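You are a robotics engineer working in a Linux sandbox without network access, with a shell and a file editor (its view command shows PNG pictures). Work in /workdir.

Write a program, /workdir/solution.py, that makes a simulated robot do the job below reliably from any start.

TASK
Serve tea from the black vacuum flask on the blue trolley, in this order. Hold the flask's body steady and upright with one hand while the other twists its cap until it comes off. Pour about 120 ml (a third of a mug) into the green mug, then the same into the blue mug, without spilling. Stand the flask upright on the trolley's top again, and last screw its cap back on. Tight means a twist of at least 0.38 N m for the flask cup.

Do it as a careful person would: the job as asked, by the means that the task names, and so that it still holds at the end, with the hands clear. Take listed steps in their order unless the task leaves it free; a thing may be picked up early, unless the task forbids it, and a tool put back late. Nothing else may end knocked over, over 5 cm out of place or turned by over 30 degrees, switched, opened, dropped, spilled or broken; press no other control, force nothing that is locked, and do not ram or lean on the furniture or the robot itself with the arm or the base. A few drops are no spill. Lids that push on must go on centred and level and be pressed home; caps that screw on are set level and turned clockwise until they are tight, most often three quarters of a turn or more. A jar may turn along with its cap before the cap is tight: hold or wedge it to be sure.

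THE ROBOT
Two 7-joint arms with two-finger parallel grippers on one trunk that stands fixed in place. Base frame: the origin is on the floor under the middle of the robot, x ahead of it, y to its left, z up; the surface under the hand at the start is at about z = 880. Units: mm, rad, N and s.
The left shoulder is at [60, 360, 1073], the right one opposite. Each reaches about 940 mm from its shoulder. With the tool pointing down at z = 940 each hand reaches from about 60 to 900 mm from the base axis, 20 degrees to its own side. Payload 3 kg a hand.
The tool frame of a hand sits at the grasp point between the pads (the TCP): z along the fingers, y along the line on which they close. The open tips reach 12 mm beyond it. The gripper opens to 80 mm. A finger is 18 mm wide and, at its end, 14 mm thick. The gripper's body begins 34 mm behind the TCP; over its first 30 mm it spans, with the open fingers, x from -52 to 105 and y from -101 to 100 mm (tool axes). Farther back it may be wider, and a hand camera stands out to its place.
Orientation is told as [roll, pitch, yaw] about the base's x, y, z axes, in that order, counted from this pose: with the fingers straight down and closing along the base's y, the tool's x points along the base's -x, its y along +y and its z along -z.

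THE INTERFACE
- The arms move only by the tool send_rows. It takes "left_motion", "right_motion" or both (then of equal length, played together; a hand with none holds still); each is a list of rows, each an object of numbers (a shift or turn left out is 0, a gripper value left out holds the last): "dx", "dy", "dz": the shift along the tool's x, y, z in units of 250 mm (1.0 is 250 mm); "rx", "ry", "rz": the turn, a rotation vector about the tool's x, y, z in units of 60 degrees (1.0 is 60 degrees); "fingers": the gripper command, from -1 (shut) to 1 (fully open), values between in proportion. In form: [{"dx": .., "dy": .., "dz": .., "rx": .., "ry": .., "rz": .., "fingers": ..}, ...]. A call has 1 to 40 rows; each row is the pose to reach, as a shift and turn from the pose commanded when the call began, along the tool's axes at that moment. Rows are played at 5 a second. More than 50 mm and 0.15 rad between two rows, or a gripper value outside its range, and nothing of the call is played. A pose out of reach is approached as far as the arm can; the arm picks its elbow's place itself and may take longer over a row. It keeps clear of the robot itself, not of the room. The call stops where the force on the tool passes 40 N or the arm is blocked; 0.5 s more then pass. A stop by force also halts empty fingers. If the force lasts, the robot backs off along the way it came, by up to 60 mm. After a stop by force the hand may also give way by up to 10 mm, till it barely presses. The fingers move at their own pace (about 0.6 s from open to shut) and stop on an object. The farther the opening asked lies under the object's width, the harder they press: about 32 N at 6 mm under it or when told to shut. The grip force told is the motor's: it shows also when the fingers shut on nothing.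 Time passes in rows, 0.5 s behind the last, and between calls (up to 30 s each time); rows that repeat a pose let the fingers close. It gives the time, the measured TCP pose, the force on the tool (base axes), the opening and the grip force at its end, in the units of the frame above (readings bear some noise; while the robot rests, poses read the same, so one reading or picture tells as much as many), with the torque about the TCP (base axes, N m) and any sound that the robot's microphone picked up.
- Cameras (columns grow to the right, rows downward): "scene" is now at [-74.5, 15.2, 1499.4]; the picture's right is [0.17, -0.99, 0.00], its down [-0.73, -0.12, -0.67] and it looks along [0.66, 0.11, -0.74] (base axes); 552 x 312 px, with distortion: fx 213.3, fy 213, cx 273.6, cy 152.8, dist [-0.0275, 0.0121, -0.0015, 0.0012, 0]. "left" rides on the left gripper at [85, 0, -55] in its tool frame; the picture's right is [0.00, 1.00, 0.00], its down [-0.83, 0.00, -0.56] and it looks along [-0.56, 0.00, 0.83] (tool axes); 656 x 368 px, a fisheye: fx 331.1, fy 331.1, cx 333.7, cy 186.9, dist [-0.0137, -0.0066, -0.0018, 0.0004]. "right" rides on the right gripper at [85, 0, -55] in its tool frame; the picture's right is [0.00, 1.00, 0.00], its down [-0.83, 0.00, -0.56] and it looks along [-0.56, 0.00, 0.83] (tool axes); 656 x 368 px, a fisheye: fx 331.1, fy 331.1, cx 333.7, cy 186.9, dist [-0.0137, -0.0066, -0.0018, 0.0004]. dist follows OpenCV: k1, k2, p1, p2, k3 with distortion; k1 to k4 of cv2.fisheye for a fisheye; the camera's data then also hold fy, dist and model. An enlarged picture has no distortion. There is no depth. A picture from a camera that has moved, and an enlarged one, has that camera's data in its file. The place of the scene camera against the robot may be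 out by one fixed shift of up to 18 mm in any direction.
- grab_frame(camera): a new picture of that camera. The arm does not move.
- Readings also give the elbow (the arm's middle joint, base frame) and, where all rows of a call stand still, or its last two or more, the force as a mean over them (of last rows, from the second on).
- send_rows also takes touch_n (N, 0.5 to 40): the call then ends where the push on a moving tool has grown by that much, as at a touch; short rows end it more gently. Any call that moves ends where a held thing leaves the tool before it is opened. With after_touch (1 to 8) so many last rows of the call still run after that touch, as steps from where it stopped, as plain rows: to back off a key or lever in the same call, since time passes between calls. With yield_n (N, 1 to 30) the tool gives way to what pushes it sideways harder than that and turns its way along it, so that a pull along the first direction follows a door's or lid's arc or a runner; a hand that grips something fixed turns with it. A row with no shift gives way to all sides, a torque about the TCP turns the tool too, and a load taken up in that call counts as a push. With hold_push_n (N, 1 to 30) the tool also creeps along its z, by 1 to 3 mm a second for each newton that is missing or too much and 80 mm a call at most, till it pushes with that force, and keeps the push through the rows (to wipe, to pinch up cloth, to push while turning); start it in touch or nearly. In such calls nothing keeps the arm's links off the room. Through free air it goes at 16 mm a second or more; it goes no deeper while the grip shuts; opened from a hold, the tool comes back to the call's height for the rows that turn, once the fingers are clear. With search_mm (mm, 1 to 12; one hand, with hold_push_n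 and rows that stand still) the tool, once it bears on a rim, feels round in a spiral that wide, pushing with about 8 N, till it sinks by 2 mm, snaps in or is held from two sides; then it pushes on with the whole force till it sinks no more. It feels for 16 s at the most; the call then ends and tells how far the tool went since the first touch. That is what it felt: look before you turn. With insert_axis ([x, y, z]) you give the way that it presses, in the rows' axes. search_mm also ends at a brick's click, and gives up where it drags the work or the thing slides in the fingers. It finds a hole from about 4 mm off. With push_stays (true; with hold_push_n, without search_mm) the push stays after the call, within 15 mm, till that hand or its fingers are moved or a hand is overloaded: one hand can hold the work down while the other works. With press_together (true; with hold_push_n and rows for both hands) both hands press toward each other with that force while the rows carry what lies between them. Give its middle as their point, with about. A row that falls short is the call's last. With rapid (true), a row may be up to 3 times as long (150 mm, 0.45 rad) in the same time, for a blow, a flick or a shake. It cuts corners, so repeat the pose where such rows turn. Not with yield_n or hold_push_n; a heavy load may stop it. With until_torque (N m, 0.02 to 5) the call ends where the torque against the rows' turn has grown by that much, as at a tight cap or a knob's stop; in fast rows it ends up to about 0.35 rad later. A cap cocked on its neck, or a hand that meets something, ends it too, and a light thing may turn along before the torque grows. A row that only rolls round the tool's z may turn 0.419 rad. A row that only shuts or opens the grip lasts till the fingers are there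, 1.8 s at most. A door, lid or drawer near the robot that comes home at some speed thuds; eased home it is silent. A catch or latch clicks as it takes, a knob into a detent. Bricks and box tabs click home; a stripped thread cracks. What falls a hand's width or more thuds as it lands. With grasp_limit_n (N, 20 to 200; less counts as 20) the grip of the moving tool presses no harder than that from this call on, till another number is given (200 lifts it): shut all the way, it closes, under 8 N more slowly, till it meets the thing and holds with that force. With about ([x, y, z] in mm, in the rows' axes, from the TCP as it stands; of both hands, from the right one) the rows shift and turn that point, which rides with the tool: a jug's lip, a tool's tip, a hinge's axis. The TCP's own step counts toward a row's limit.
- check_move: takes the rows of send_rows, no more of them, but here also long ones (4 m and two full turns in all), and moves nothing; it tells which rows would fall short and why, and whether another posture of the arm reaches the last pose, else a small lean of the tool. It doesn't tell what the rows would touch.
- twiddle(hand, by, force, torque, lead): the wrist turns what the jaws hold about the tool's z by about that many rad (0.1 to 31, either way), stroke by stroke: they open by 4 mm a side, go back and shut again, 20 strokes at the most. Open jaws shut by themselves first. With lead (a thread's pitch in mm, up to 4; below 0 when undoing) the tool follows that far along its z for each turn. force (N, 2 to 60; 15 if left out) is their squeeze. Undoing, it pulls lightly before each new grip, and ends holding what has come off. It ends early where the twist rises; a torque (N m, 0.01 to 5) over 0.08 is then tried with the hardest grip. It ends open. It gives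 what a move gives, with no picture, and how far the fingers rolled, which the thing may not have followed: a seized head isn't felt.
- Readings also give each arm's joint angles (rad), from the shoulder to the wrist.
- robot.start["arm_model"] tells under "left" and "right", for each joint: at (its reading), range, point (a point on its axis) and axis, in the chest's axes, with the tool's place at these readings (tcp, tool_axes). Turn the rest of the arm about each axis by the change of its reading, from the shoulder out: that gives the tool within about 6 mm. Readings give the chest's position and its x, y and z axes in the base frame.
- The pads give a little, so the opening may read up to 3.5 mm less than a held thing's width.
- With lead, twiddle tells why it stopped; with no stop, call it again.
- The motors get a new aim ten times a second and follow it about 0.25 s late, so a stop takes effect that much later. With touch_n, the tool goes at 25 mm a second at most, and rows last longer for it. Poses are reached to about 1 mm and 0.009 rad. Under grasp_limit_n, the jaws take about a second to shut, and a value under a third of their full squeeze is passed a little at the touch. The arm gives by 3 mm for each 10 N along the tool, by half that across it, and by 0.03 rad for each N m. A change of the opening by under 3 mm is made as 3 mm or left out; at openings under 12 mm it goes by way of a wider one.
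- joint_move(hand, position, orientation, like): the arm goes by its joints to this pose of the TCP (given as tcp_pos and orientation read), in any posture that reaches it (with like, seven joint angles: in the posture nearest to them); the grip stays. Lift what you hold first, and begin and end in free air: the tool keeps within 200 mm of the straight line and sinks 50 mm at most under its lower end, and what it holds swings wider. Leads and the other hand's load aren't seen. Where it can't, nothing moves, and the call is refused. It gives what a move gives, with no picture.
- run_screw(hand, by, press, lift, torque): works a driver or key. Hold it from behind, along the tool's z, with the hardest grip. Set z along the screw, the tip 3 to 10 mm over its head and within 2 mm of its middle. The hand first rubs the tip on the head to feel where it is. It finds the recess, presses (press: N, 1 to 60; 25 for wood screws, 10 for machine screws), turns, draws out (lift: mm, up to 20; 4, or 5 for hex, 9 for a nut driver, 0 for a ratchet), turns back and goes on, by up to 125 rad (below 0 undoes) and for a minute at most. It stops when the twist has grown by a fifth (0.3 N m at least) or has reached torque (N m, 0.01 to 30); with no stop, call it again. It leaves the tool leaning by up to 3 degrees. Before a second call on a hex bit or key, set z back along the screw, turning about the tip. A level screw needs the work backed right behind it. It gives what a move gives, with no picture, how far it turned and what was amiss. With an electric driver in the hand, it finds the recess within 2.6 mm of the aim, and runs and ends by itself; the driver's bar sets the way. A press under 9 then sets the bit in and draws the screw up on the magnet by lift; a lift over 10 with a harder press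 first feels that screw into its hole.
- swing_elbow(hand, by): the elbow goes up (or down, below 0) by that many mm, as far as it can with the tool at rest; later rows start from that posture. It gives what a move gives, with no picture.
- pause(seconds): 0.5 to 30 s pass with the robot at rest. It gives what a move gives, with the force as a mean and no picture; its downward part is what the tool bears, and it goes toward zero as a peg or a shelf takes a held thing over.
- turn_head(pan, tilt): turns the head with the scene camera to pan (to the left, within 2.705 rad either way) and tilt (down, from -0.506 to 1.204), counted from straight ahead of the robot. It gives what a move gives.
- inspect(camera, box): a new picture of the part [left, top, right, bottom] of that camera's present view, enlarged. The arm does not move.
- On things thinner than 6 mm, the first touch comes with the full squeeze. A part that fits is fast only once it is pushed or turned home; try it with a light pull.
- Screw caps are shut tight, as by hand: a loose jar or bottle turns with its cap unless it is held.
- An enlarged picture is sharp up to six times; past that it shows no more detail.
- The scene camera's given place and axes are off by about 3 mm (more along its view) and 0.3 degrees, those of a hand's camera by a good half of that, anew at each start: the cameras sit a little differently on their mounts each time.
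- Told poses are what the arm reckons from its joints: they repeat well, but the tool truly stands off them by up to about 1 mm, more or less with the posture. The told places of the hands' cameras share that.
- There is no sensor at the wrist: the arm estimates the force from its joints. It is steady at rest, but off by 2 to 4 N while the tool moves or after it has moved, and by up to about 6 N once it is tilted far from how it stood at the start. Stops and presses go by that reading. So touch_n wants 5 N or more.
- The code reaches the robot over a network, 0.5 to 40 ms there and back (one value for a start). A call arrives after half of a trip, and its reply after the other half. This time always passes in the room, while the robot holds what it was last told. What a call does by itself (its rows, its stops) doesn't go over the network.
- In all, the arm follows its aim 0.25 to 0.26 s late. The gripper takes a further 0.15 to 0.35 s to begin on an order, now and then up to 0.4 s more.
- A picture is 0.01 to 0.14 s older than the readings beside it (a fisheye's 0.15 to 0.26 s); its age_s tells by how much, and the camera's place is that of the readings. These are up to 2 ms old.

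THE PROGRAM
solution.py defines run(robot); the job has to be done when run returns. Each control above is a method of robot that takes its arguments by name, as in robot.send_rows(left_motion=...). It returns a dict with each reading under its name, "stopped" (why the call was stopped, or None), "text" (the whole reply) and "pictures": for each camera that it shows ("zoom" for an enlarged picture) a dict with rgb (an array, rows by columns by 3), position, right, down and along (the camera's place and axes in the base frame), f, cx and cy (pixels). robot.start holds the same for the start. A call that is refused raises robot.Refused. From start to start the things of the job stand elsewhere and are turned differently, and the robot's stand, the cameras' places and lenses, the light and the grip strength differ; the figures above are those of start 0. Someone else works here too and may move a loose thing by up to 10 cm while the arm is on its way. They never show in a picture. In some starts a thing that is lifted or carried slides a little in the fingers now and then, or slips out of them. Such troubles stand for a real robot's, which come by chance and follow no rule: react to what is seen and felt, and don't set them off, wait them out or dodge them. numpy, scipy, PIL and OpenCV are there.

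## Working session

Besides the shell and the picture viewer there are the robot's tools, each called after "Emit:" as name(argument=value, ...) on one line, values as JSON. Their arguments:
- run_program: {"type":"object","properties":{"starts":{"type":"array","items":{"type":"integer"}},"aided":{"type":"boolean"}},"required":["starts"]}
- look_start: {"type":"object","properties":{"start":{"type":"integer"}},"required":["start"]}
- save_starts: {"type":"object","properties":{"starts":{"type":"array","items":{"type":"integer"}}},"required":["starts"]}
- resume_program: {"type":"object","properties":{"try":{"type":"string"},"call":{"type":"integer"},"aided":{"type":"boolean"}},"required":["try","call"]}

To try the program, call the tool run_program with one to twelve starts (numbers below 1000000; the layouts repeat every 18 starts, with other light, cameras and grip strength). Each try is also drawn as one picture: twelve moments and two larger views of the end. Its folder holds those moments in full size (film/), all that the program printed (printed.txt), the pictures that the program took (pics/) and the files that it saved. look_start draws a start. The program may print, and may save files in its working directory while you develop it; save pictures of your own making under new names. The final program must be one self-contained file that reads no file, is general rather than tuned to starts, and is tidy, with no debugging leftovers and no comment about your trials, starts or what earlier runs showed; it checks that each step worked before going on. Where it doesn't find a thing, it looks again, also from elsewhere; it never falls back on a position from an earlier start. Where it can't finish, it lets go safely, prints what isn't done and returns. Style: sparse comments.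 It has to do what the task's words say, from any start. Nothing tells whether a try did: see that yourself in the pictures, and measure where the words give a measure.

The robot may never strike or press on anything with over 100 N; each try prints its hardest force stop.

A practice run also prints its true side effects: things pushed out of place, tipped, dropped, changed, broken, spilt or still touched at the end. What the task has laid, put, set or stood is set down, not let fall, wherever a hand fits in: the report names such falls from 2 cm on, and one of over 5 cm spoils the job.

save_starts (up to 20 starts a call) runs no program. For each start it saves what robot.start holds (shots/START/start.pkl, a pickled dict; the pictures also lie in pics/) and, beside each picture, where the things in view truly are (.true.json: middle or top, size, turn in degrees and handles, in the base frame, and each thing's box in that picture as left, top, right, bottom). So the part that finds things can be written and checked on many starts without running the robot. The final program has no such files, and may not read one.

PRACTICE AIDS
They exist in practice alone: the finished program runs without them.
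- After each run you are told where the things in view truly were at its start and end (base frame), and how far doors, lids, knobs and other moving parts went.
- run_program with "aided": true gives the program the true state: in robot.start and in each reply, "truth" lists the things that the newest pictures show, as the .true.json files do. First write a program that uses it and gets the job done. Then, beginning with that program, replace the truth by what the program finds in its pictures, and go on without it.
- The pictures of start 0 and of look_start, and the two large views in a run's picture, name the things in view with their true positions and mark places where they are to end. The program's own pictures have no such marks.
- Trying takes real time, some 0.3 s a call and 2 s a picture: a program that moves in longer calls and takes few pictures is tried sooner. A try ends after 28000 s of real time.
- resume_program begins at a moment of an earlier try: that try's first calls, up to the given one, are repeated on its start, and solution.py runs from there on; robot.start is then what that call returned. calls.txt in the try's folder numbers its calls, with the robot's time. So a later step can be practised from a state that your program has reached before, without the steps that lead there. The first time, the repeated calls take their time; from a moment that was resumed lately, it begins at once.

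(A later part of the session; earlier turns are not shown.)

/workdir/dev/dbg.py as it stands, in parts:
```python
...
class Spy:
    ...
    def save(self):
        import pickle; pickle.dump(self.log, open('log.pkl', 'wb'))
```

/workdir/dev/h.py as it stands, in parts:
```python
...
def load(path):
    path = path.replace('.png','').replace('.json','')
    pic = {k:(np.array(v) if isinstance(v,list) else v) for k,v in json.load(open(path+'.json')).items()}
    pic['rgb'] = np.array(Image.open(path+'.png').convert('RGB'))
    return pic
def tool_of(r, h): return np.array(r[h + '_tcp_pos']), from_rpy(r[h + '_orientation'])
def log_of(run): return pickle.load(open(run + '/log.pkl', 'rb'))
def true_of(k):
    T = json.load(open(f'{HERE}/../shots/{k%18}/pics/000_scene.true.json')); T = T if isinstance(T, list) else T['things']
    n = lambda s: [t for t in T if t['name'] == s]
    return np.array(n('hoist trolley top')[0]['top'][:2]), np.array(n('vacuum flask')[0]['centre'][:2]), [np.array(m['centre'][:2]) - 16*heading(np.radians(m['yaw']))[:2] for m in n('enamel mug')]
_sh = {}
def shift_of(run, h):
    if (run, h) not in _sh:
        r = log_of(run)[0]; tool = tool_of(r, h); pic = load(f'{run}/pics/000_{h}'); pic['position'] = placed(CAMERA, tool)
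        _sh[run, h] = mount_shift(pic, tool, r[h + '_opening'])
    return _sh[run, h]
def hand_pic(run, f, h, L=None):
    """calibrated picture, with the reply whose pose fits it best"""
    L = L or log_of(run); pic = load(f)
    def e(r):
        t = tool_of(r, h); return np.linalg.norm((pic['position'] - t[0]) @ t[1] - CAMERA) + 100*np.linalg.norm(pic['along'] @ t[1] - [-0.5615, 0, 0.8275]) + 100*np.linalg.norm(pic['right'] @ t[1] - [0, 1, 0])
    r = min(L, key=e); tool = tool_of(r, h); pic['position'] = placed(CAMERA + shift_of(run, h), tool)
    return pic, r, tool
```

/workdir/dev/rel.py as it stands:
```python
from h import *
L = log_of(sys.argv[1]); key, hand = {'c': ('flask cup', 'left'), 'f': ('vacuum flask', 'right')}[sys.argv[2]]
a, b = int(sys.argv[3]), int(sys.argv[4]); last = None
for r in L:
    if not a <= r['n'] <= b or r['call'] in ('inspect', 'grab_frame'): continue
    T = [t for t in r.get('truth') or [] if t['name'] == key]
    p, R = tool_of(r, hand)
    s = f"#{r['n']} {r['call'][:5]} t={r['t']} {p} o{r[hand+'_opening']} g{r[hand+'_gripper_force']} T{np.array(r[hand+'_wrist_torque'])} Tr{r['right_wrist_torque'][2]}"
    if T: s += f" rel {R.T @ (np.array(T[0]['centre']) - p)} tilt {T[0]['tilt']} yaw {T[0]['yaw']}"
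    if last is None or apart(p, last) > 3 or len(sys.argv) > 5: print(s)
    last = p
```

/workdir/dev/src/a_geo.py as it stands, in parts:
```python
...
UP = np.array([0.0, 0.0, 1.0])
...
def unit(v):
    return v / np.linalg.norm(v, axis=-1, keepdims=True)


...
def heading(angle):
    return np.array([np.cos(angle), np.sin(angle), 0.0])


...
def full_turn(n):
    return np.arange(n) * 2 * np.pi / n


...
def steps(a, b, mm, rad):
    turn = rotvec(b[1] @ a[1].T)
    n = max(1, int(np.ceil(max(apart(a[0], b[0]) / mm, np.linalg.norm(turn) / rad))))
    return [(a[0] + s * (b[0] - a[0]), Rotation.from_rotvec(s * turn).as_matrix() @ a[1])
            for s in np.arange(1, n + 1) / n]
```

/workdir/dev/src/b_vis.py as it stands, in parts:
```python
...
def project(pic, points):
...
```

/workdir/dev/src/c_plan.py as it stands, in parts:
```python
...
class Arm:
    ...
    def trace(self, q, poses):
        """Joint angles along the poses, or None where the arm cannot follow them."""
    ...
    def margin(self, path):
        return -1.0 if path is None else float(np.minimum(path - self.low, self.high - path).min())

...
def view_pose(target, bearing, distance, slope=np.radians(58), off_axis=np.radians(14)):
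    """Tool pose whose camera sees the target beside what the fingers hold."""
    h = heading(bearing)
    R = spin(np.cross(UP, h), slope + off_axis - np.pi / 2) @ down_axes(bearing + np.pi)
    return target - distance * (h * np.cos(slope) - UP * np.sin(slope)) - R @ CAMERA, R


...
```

```bash
cd /workdir/dev; cat > t24.py <<'E'
from h import *
L = log_of('../runs/018_start3'); _sh['../runs/018_start3', 'left'] = shift_of('../runs/015_start3', 'left'); print(_sh)
ims = []
for n, c, ax in (('076', [561, 60, 914.5], UP), ('099', [597, 68, 918.5], heading(np.radians(66 + 90))), ('080', [561, 60, 914.5], UP)):
    pic, r, tool = hand_pic('../runs/018_start3', f'../runs/018_start3/pics/{n}_left', 'left', L)
    c = np.array(c); m = project(pic, c).astype(int); w = 110 if n != '080' else 45; k = 520 / (2 * w)
    crop = cv2.GaussianBlur(pic['rgb'], (0, 0), 0.7)[m[1]-w:m[1]+w, m[0]-w:m[0]+w].astype(float)
    im = Image.fromarray(np.clip((crop - 15) * 5, 0, 255).astype(np.uint8)).resize((520, 520), Image.BICUBIC); d = ImageDraw.Draw(im)
    u = unit(np.cross(ax, [0.3, 0.9, 0.1])); v = np.cross(ax, u)
    for h, R in ((-31.5, 36), (26, 35)):
        P = c + h * ax * (1 if n != '099' else -1) + R * (np.cos(full_turn(40))[:, None] * u + np.sin(full_turn(40))[:, None] * v)
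        for p in (project(pic, P) - m + w + 0.5) * k: d.ellipse([p[0]-1, p[1]-1, p[0]+1, p[1]+1], fill=(255, 0, 0))
    ims.append(im)
S = Image.new('RGB', (1560, 520))
for i, im in enumerate(ims): S.paste(im, (i * 520, 0))
S.save('o.png')
E
python3 t24.py
```

```text
Traceback (most recent call last):
  File "/workdir/dev/t24.py", line 2, in <module>
    L = log_of('../runs/018_start3'); _sh['../runs/018_start3', 'left'] = shift_of('../runs/015_start3', 'left'); print(_sh)
                                      ^^^
NameError: name '_sh' is not defined
```

View /workdir/dev/o.png

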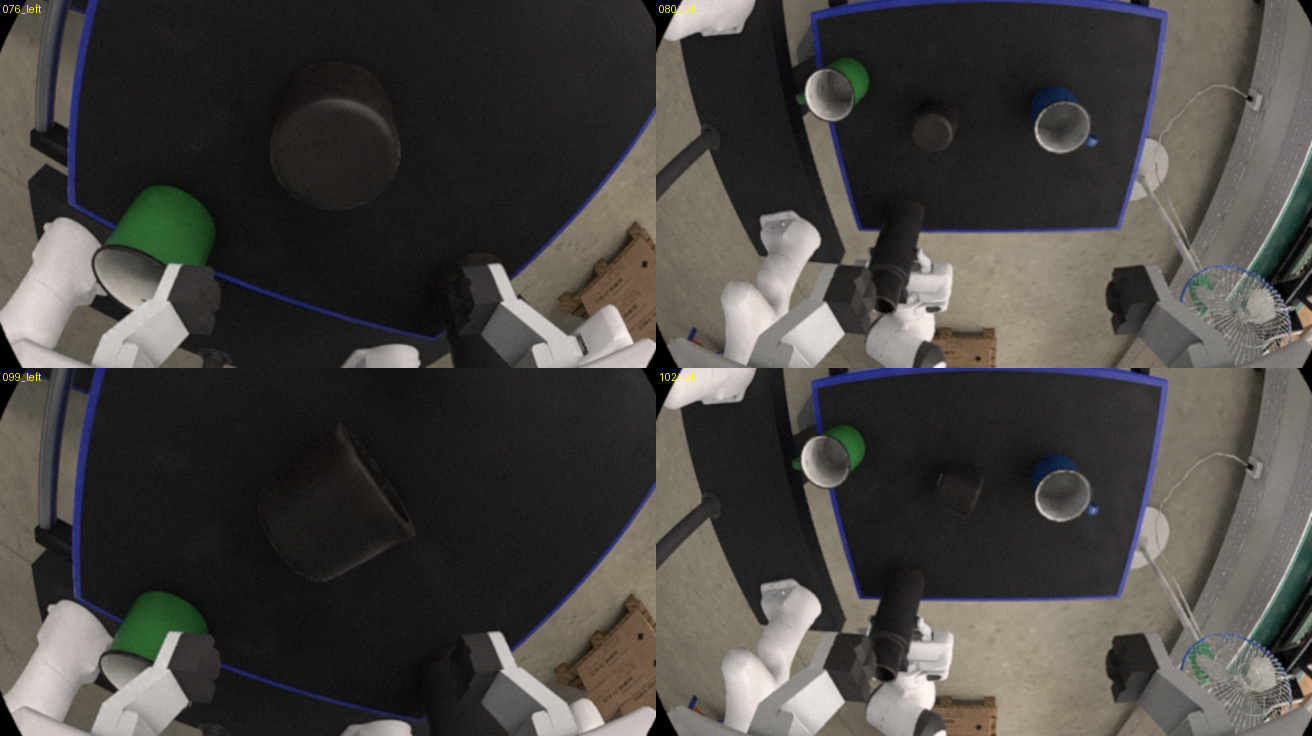

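```bash
cd /workdir/dev; sed -i '1a from h import _sh' t24.py; python3 t24.py
```

```text
{('../runs/015_start3', 'left'): array([-1.2, -0.6, -1.1]), ('../runs/018_start3', 'left'): array([-1.2, -0.6, -1.1])}
```

View /workdir/dev/o.png

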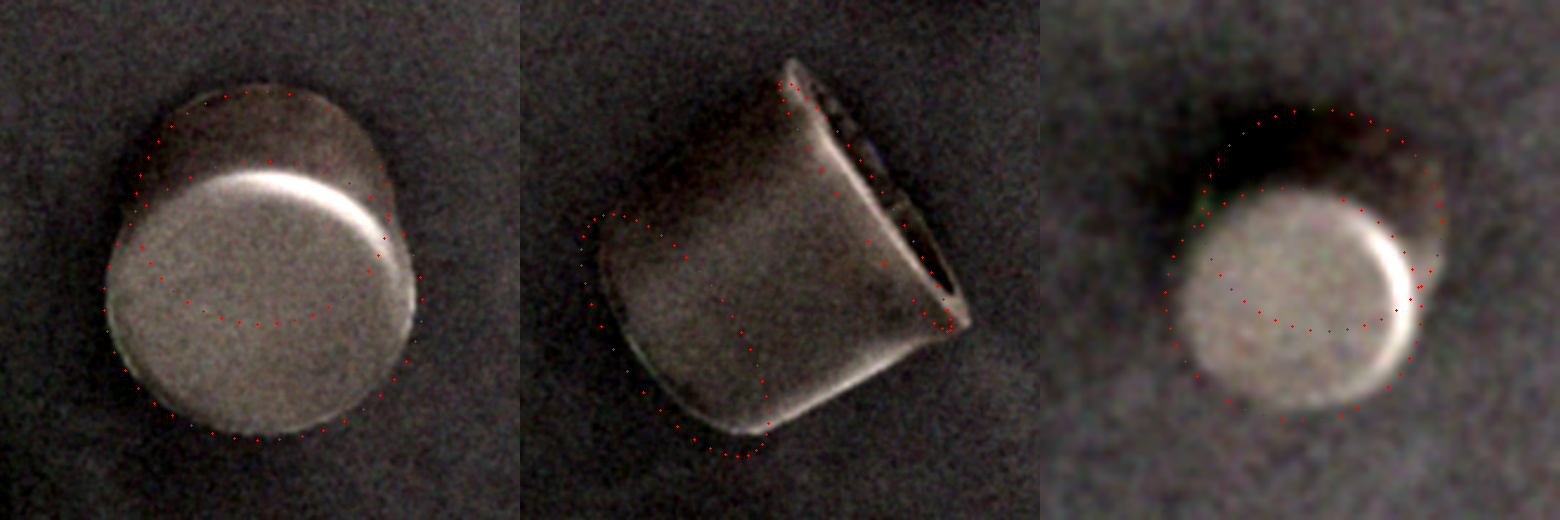

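```bash
cd /workdir/dev; cat > t25.py <<'E'
from h import *
s = pickle.load(open('../shots/0/start.pkl', 'rb')); La = Arm(s, 'left')
cs = sorted({tuple(true_of(k)[0]) for k in range(18)}); print(cs)
for b, sl, off, d, dx in ((-90, 62, 27, 540, 0), (-90, 62, 27, 540, -50), (-80, 62, 27, 540, 0), (-80, 60, 27, 530, -20), (-75, 60, 27, 530, 0), (-90, 60, 27, 520, -40)):
    out = []
    for c in cs:
        p = view_pose(np.r_[np.array(c) + [dx, 0], 920], np.radians(b), d, np.radians(sl), np.radians(off))
        q = La.trace(np.array(s['left_joint angles']), steps(tool_of(s, 'left'), p, 70, 0.3))
        out.append(round(La.margin(None if q is None else q[-1:]), 2))
    print(b, sl, off, d, dx, out)
E
python3 t25.py; grep " tilt [0-9.]* ml\|pour_portion" ../runs/015_start5/dev.txt | grep -v "ml 0 " | cut -c1-80; grep " tilt [0-9.]* ml\|pour_portion" ../runs/015_start3/dev.txt | grep -v "ml 0 " | cut -c1-80
```

```text
[(np.float64(550.0), np.float64(-70.0)), (np.float64(550.0), np.float64(-20.0)), (np.float64(600.0), np.float64(-70.0)), (np.float64(600.0), np.float64(-20.0)), (np.float64(600.0), np.float64(30.0)), (np.float64(650.0), np.float64(-20.0)), (np.float64(650.0), np.float64(30.0))]
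-90 62 27 540 0 [0.79, 0.89, 0.5, 0.65, 0.74, 0.14, 0.38]
-90 62 27 540 -50 [0.99, 1.08, 0.79, 0.89, 0.97, 0.65, 0.74]
-80 62 27 540 0 [0.91, 1.01, 0.69, 0.8, 0.88, 0.5, 0.62]
-80 60 27 530 -20 [1.1, 1.17, 0.92, 1.0, 1.07, 0.79, 0.86]
-75 60 27 530 0 [1.08, 1.16, 0.9, 0.99, 1.05, 0.76, 0.84]
-90 60 27 520 -40 [1.08, 1.16, 0.9, 0.99, 1.05, 0.76, 0.84]
#81 t=96.5 > pour_portion
   #143 t=122.3 tilt 93.0 ml 1 rate 1 step 1.00
   #145 t=123.1 tilt 94.0 ml 24 rate 29 step 0.00
   #147 t=123.8 tilt 94.0 ml 42 rate 25 step 0.00
   #149 t=124.7 tilt 94.0 ml 57 rate 17 step 0.28
   #151 t=125.4 tilt 94.3 ml 63 rate 8 step 0.82
   #153 t=126.2 tilt 95.1 ml 76 rate 16 step 0.04
   #155 t=127.0 tilt 95.1 ml 87 rate 13 step 0.00
   #157 t=127.8 tilt 95.1 ml 95 rate 10 step 0.00
   #159 t=128.8 tilt 95.1 ml 104 rate 9 step 0.00
   #161 t=129.6 tilt 95.1 ml 104 rate 0 step 0.57
   #163 t=130.4 tilt 95.7 ml 104 rate 0 step 0.57
   #169 t=136.9 pour_portion = 135.04
#203 t=172.2 > pour_portion
   #211 t=178.5 tilt 88.3 ml 1 rate 0 step 1.00
   #213 t=179.6 tilt 89.3 ml 1 rate 0 step 1.00
   #215 t=180.4 tilt 90.3 ml 10 rate 12 step 0.61
   #217 t=181.2 tilt 90.9 ml 23 rate 16 step 0.33
   #219 t=182.0 tilt 91.2 ml 34 rate 13 step 0.51
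   #221 t=182.8 tilt 91.7 ml 41 rate 9 step 0.79
   #223 t=183.6 tilt 92.5 ml 54 rate 16 step 0.33
   #225 t=184.4 tilt 92.9 ml 70 rate 21 step 0.00
   #227 t=185.2 tilt 92.9 ml 83 rate 16 step 0.00
   #229 t=186.0 tilt 92.9 ml 87 rate 4 step 0.52
   #231 t=186.8 tilt 93.4 ml 93 rate 7 step 0.19
   #233 t=187.5 tilt 93.6 ml 99 rate 8 step 0.05
   #239 t=193.8 pour_portion = 119.75
#82 t=93.0 > pour_portion
   #124 t=109.6 tilt 83.0 ml 1 rate 1 step 1.00
   #126 t=110.4 tilt 84.0 ml 14 rate 16 step 0.34
   #128 t=111.1 tilt 84.3 ml 35 rate 30 step 0.00
   #130 t=111.9 tilt 84.3 ml 43 rate 10 step 0.70
   #132 t=112.6 tilt 85.0 ml 63 rate 29 step 0.00
   #134 t=113.4 tilt 85.0 ml 72 rate 10 step 0.52
   #136 t=114.2 tilt 85.6 ml 75 rate 4 step 0.80
   #138 t=114.9 tilt 86.4 ml 92 rate 24 step 0.00
   #144 t=120.7 pour_portion = 118.57
#175 t=152.5 > pour_portion
   #203 t=165.8 tilt 88.4 ml 1 rate 1 step 1.00
   #205 t=166.5 tilt 89.4 ml 16 rate 22 step 0.00
   #207 t=167.3 tilt 89.4 ml 39 rate 28 step 0.00
   #209 t=168.1 tilt 89.4 ml 50 rate 15 step 0.42
   #211 t=168.8 tilt 89.8 ml 57 rate 10 step 0.71
   #213 t=169.6 tilt 90.5 ml 66 rate 10 step 0.66
   #215 t=170.3 tilt 91.1 ml 77 rate 17 step 0.00
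   #217 t=171.1 tilt 91.1 ml 88 rate 13 step 0.00
   #219 t=171.8 tilt 91.1 ml 97 rate 13 step 0.00
   #221 t=172.6 tilt 91.1 ml 103 rate 7 step 0.12
   #223 t=173.4 tilt 91.3 ml 104 rate 1 step 0.48
   #229 t=179.4 pour_portion = 127.98
```

```bash
cd /workdir/dev; sed -n '/#81 t/,/pour_portion =/p' ../runs/015_start5/dev.txt | grep -v "ml 0 rate" | head -8; python3 rel.py ../runs/015_start5 f 96 170 | cut -c1-40,70-; python3 rel.py ../runs/015_start5 f 204 240 | cut -c1-40,70-; ls ../runs/015_start5/pics/*zoom.png | wc -l
```

```text
   #81 t=96.5 mugs_in = {green: [496.15 115.16 964.21], blue: [750.49 -20.46 964.21]}
#81 t=96.5 > pour_portion
   #84 t=97.7 flask_in_hand = ([0.   0.1  5.87], [-1.  0.  0.], 0.68)
#97 t=104.0 > aim_lip
   #99 t=105.0 flask_in_hand = ([0.   0.38 5.49], [-1.  0. -0.], 0.63)
   #100 t=105.0 mouth_shift = [-1.  3.  1.]
   #100 t=105.0 aim_lip = Pour[70. 45.]
   #143 t=122.3 tilt 93.0 ml 1 rate 1 step 1.00
#97 send_ t=104.0 [457.9  -9.7 999.2] o7] Tr-0.16 rel [2.97 0.12 4.91] tilt 70 yaw 64.0
#134 send_ t=119.1 [ 458.4   -7.7 1013.80.18] Tr-0.18 rel [2.2  0.12 6.89] tilt 79 yaw 36.0
#142 send_ t=122.3 [ 459.    -4.8 1019.50.07] Tr-0.07 rel [ 2.59 -0.25  6.32] tilt 83 yaw 21.0
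#166 send_ t=132.4 [ 457.8   -9.5 1006.70.05] Tr-0.05 rel [ 2.54 -0.03  6.24] tilt 74 yaw 43.0
#169 send_ t=136.9 [ 461.5    1.9 1006.80.11] Tr-0.11 rel [ 1.74 -0.34  6.46] tilt 41 yaw 61.0
#205 pause t=173.4 [ 639.4  -49.5 1008.10.04] Tr0.04 rel [ 8.77 -0.83  7.73] tilt 51 yaw 0.0
#207 send_ t=177.4 [ 632.8  -51.2 1011.90.03] Tr0.03 rel [12.63 -0.5   9.94] tilt 86 yaw -50.0
#236 send_ t=189.5 [ 631.2  -51.6 1003.90.07] Tr0.07 rel [12.82 -0.55 10.31] tilt 79 yaw -19.0
#239 send_ t=193.8 [ 640.9  -49.7 1007.10.12] Tr-0.12 rel [13.44 -0.32 10.53] tilt 48 yaw 1.0
61
```

```bash
cd /workdir/dev; cat > t26.py <<'E'
from h import *
L = log_of(sys.argv[1]); a, b = int(sys.argv[2]), int(sys.argv[3]); prev = None
for r in L:
    if a <= r['n'] <= b and r['call'] == 'send_rows' and 'right_motion' in r['args']:
        p, R = tool_of(r, 'right'); T = [t for t in r['truth'] if t['name'] == 'vacuum flask']
        print(r['n'], r['t'], p, 'hand tilt %.1f' % np.degrees(np.arccos(-R[2, 0])), [t['tilt'] for t in T], r['right_wrist_force'], r['right_wrist_torque'], np.array(r['right_joint angles']), len(r['args']['right_motion']))
E
python3 t26.py ../runs/015_start5 94 170
```

```text
95 103.0 [456.9  -9.5 997.3] hand tilt 67.6 [68] [0.0, -0.3, -9.2] [0.22, 0.07, 0.0] [ 0.37  0.23  0.11  2.05  0.78  1.35 -1.28] 1
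97 104.0 [457.9  -9.7 999.2] hand tilt 69.9 [70] [-0.7, -1.2, -8.8] [0.31, 0.06, -0.16] [ 0.38  0.23  0.11  2.03  0.75  1.37 -1.23] 1
102 106.2 [ 457.3   -9.  1001.2] hand tilt 71.9 [72] [-0.4, -1.5, -8.5] [0.42, 0.08, 0.0] [ 0.38  0.24  0.11  2.01  0.73  1.39 -1.19] 1
104 107.0 [ 457.2  -10.6 1002.3] hand tilt 74.3 [74] [-0.7, -1.2, -8.9] [0.41, 0.02, -0.12] [ 0.39  0.24  0.1   2.    0.7   1.4  -1.15] 1
106 107.8 [ 457.1   -9.7 1002. ] hand tilt 74.8 [75] [-0.8, -1.8, -7.8] [0.37, 0.03, -0.23] [ 0.39  0.25  0.1   1.99  0.69  1.41 -1.14] 1
108 108.6 [ 457.   -10.2 1002.6] hand tilt 76.1 [76] [-0.7, -1.2, -8.0] [0.44, 0.03, -0.19] [ 0.39  0.25  0.1   1.99  0.68  1.41 -1.11] 1
110 109.4 [ 457.    -9.1 1001.6] hand tilt 77.3 [67] [-1.1, -0.5, -8.3] [0.3, -0.12, -0.07] [ 0.39  0.26  0.1   1.97  0.67  1.42 -1.1 ] 1
112 110.2 [ 457.1  -10.1 1001.9] hand tilt 78.1 [68] [-0.9, -1.0, -8.0] [0.26, -0.04, -0.02] [ 0.4   0.26  0.1   1.97  0.66  1.43 -1.08] 1
114 111.0 [ 458.1  -10.5 1001.1] hand tilt 78.9 [69] [-0.9, -0.6, -8.2] [0.4, 0.09, -0.08] [ 0.4   0.26  0.1   1.96  0.65  1.43 -1.07] 1
116 111.7 [ 456.7   -9.4 1002.2] hand tilt 80.4 [71] [-0.5, -1.1, -6.8] [0.45, -0.14, 0.0] [ 0.4   0.27  0.1   1.95  0.64  1.45 -1.04] 1
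118 112.5 [ 457.4  -10.1 1002.5] hand tilt 81.0 [71] [-0.5, -1.0, -7.0] [0.37, 0.05, -0.07] [ 0.4   0.27  0.1   1.94  0.63  1.46 -1.03] 1
120 113.3 [ 456.9   -9.  1003.4] hand tilt 82.1 [72] [-0.2, -1.3, -7.6] [0.41, -0.1, -0.07] [ 0.41  0.27  0.1   1.93  0.62  1.46 -1.01] 1
122 114.2 [ 457.5   -9.2 1005.3] hand tilt 83.1 [73] [-1.0, -1.1, -7.1] [0.37, -0.05, -0.14] [ 0.41  0.28  0.1   1.92  0.61  1.48 -0.99] 1
124 115.0 [ 457.4   -8.  1006.7] hand tilt 84.0 [74] [-0.1, -1.8, -7.2] [0.42, -0.05, -0.13] [ 0.41  0.28  0.1   1.91  0.6   1.49 -0.97] 1
126 115.8 [ 457.6   -9.2 1007.2] hand tilt 84.9 [75] [0.0, -0.9, -6.5] [0.39, -0.11, -0.12] [ 0.41  0.29  0.1   1.9   0.59  1.5  -0.96] 1
128 116.6 [ 458.4   -7.8 1008.6] hand tilt 86.2 [76] [-0.2, -1.6, -7.3] [0.36, -0.02, -0.22] [ 0.42  0.29  0.1   1.88  0.58  1.51 -0.93] 1
130 117.4 [ 457.6   -8.  1010.8] hand tilt 87.0 [77] [-0.1, -1.6, -7.9] [0.33, 0.0, -0.15] [ 0.42  0.3   0.1   1.87  0.56  1.52 -0.92] 1
132 118.2 [ 457.8   -7.2 1010.6] hand tilt 88.2 [78] [-0.8, -1.4, -7.2] [0.32, -0.17, -0.24] [ 0.42  0.3   0.1   1.86  0.56  1.53 -0.9 ] 1
134 119.1 [ 458.4   -7.7 1013.8] hand tilt 89.1 [79] [-0.3, -1.2, -7.0] [0.41, -0.07, -0.18] [ 0.42  0.3   0.1   1.85  0.56  1.55 -0.88] 1
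136 119.9 [ 458.4   -6.2 1014.3] hand tilt 90.0 [80] [-1.0, -1.3, -6.5] [0.24, -0.01, -0.1] [ 0.43  0.31  0.1   1.84  0.55  1.55 -0.86] 1
138 120.7 [ 458.    -5.6 1015.8] hand tilt 91.2 [81] [-0.6, -0.6, -7.8] [0.33, -0.08, -0.07] [ 0.43  0.32  0.1   1.83  0.53  1.57 -0.84] 1
140 121.5 [ 459.    -5.4 1016. ] hand tilt 92.0 [82] [-0.6, -0.4, -8.1] [0.41, -0.07, -0.06] [ 0.43  0.32  0.1   1.81  0.53  1.58 -0.83] 1
142 122.3 [ 459.    -4.8 1019.5] hand tilt 93.1 [83] [0.4, -0.1, -8.0] [0.21, 0.1, -0.07] [ 0.43  0.33  0.1   1.8   0.52  1.6  -0.81] 1
144 123.1 [ 459.6   -4.7 1020.7] hand tilt 94.1 [84] [-0.3, 0.2, -7.7] [0.24, 0.01, -0.09] [ 0.44  0.34  0.1   1.78  0.51  1.62 -0.79] 1
146 123.8 [ 459.2   -4.2 1021.5] hand tilt 94.3 [84] [0.1, -0.4, -7.6] [0.21, 0.1, -0.09] [ 0.44  0.34  0.1   1.78  0.51  1.62 -0.78] 1
148 124.7 [ 459.3   -4.3 1020.7] hand tilt 93.7 [84] [-0.3, -0.1, -6.6] [0.17, -0.09, -0.05] [ 0.43  0.34  0.1   1.78  0.52  1.62 -0.8 ] 1
150 125.4 [ 458.6   -3.8 1022. ] hand tilt 94.7 [85] [-0.5, 0.0, -6.9] [0.28, 0.07, 0.03] [ 0.44  0.34  0.1   1.78  0.51  1.62 -0.78] 1
152 126.2 [ 459.6   -3.7 1023.6] hand tilt 95.1 [85] [-1.2, 0.2, -6.9] [0.25, 0.07, -0.1] [ 0.44  0.34  0.1   1.77  0.5   1.63 -0.77] 1
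154 127.0 [ 459.4   -3.7 1023.6] hand tilt 95.1 [85] [-0.8, 0.2, -6.9] [0.26, 0.1, -0.09] [ 0.44  0.34  0.1   1.77  0.5   1.63 -0.77] 1
156 127.8 [ 459.8   -3.5 1023.1] hand tilt 95.4 [85] [-0.9, 0.2, -6.7] [0.16, 0.03, 0.01] [ 0.44  0.34  0.1   1.77  0.5   1.63 -0.76] 1
158 128.8 [ 459.3   -3.  1022.8] hand tilt 95.2 [85] [0.1, 0.7, -6.7] [0.12, 0.03, -0.03] [ 0.44  0.35  0.1   1.76  0.5   1.64 -0.77] 1
160 129.6 [ 459.8   -4.1 1023.8] hand tilt 94.9 [85] [-0.5, 0.1, -5.7] [0.11, -0.19, -0.01] [ 0.44  0.34  0.1   1.77  0.51  1.63 -0.77] 1
162 130.4 [ 459.2   -3.6 1023.9] hand tilt 95.9 [86] [0.1, -1.3, -5.8] [0.31, 0.07, -0.12] [ 0.44  0.35  0.1   1.76  0.5   1.64 -0.76] 1
164 131.2 [ 460.2   -2.1 1026.1] hand tilt 96.5 [86] [-0.4, -1.5, -6.0] [0.25, 0.03, -0.07] [ 0.44  0.35  0.1   1.75  0.5   1.65 -0.74] 1
166 132.4 [ 457.8   -9.5 1006.7] hand tilt 84.2 [74] [0.1, -1.6, -5.6] [0.23, 0.07, -0.05] [ 0.41  0.28  0.11  1.91  0.59  1.48 -0.97] 3
169 136.9 [ 461.5    1.9 1006.8] hand tilt 50.4 [41] [-0.5, -2.0, -7.1] [0.39, -0.07, -0.11] [ 0.31  0.2   0.15  2.11  0.98  1.31 -1.58] 12
```

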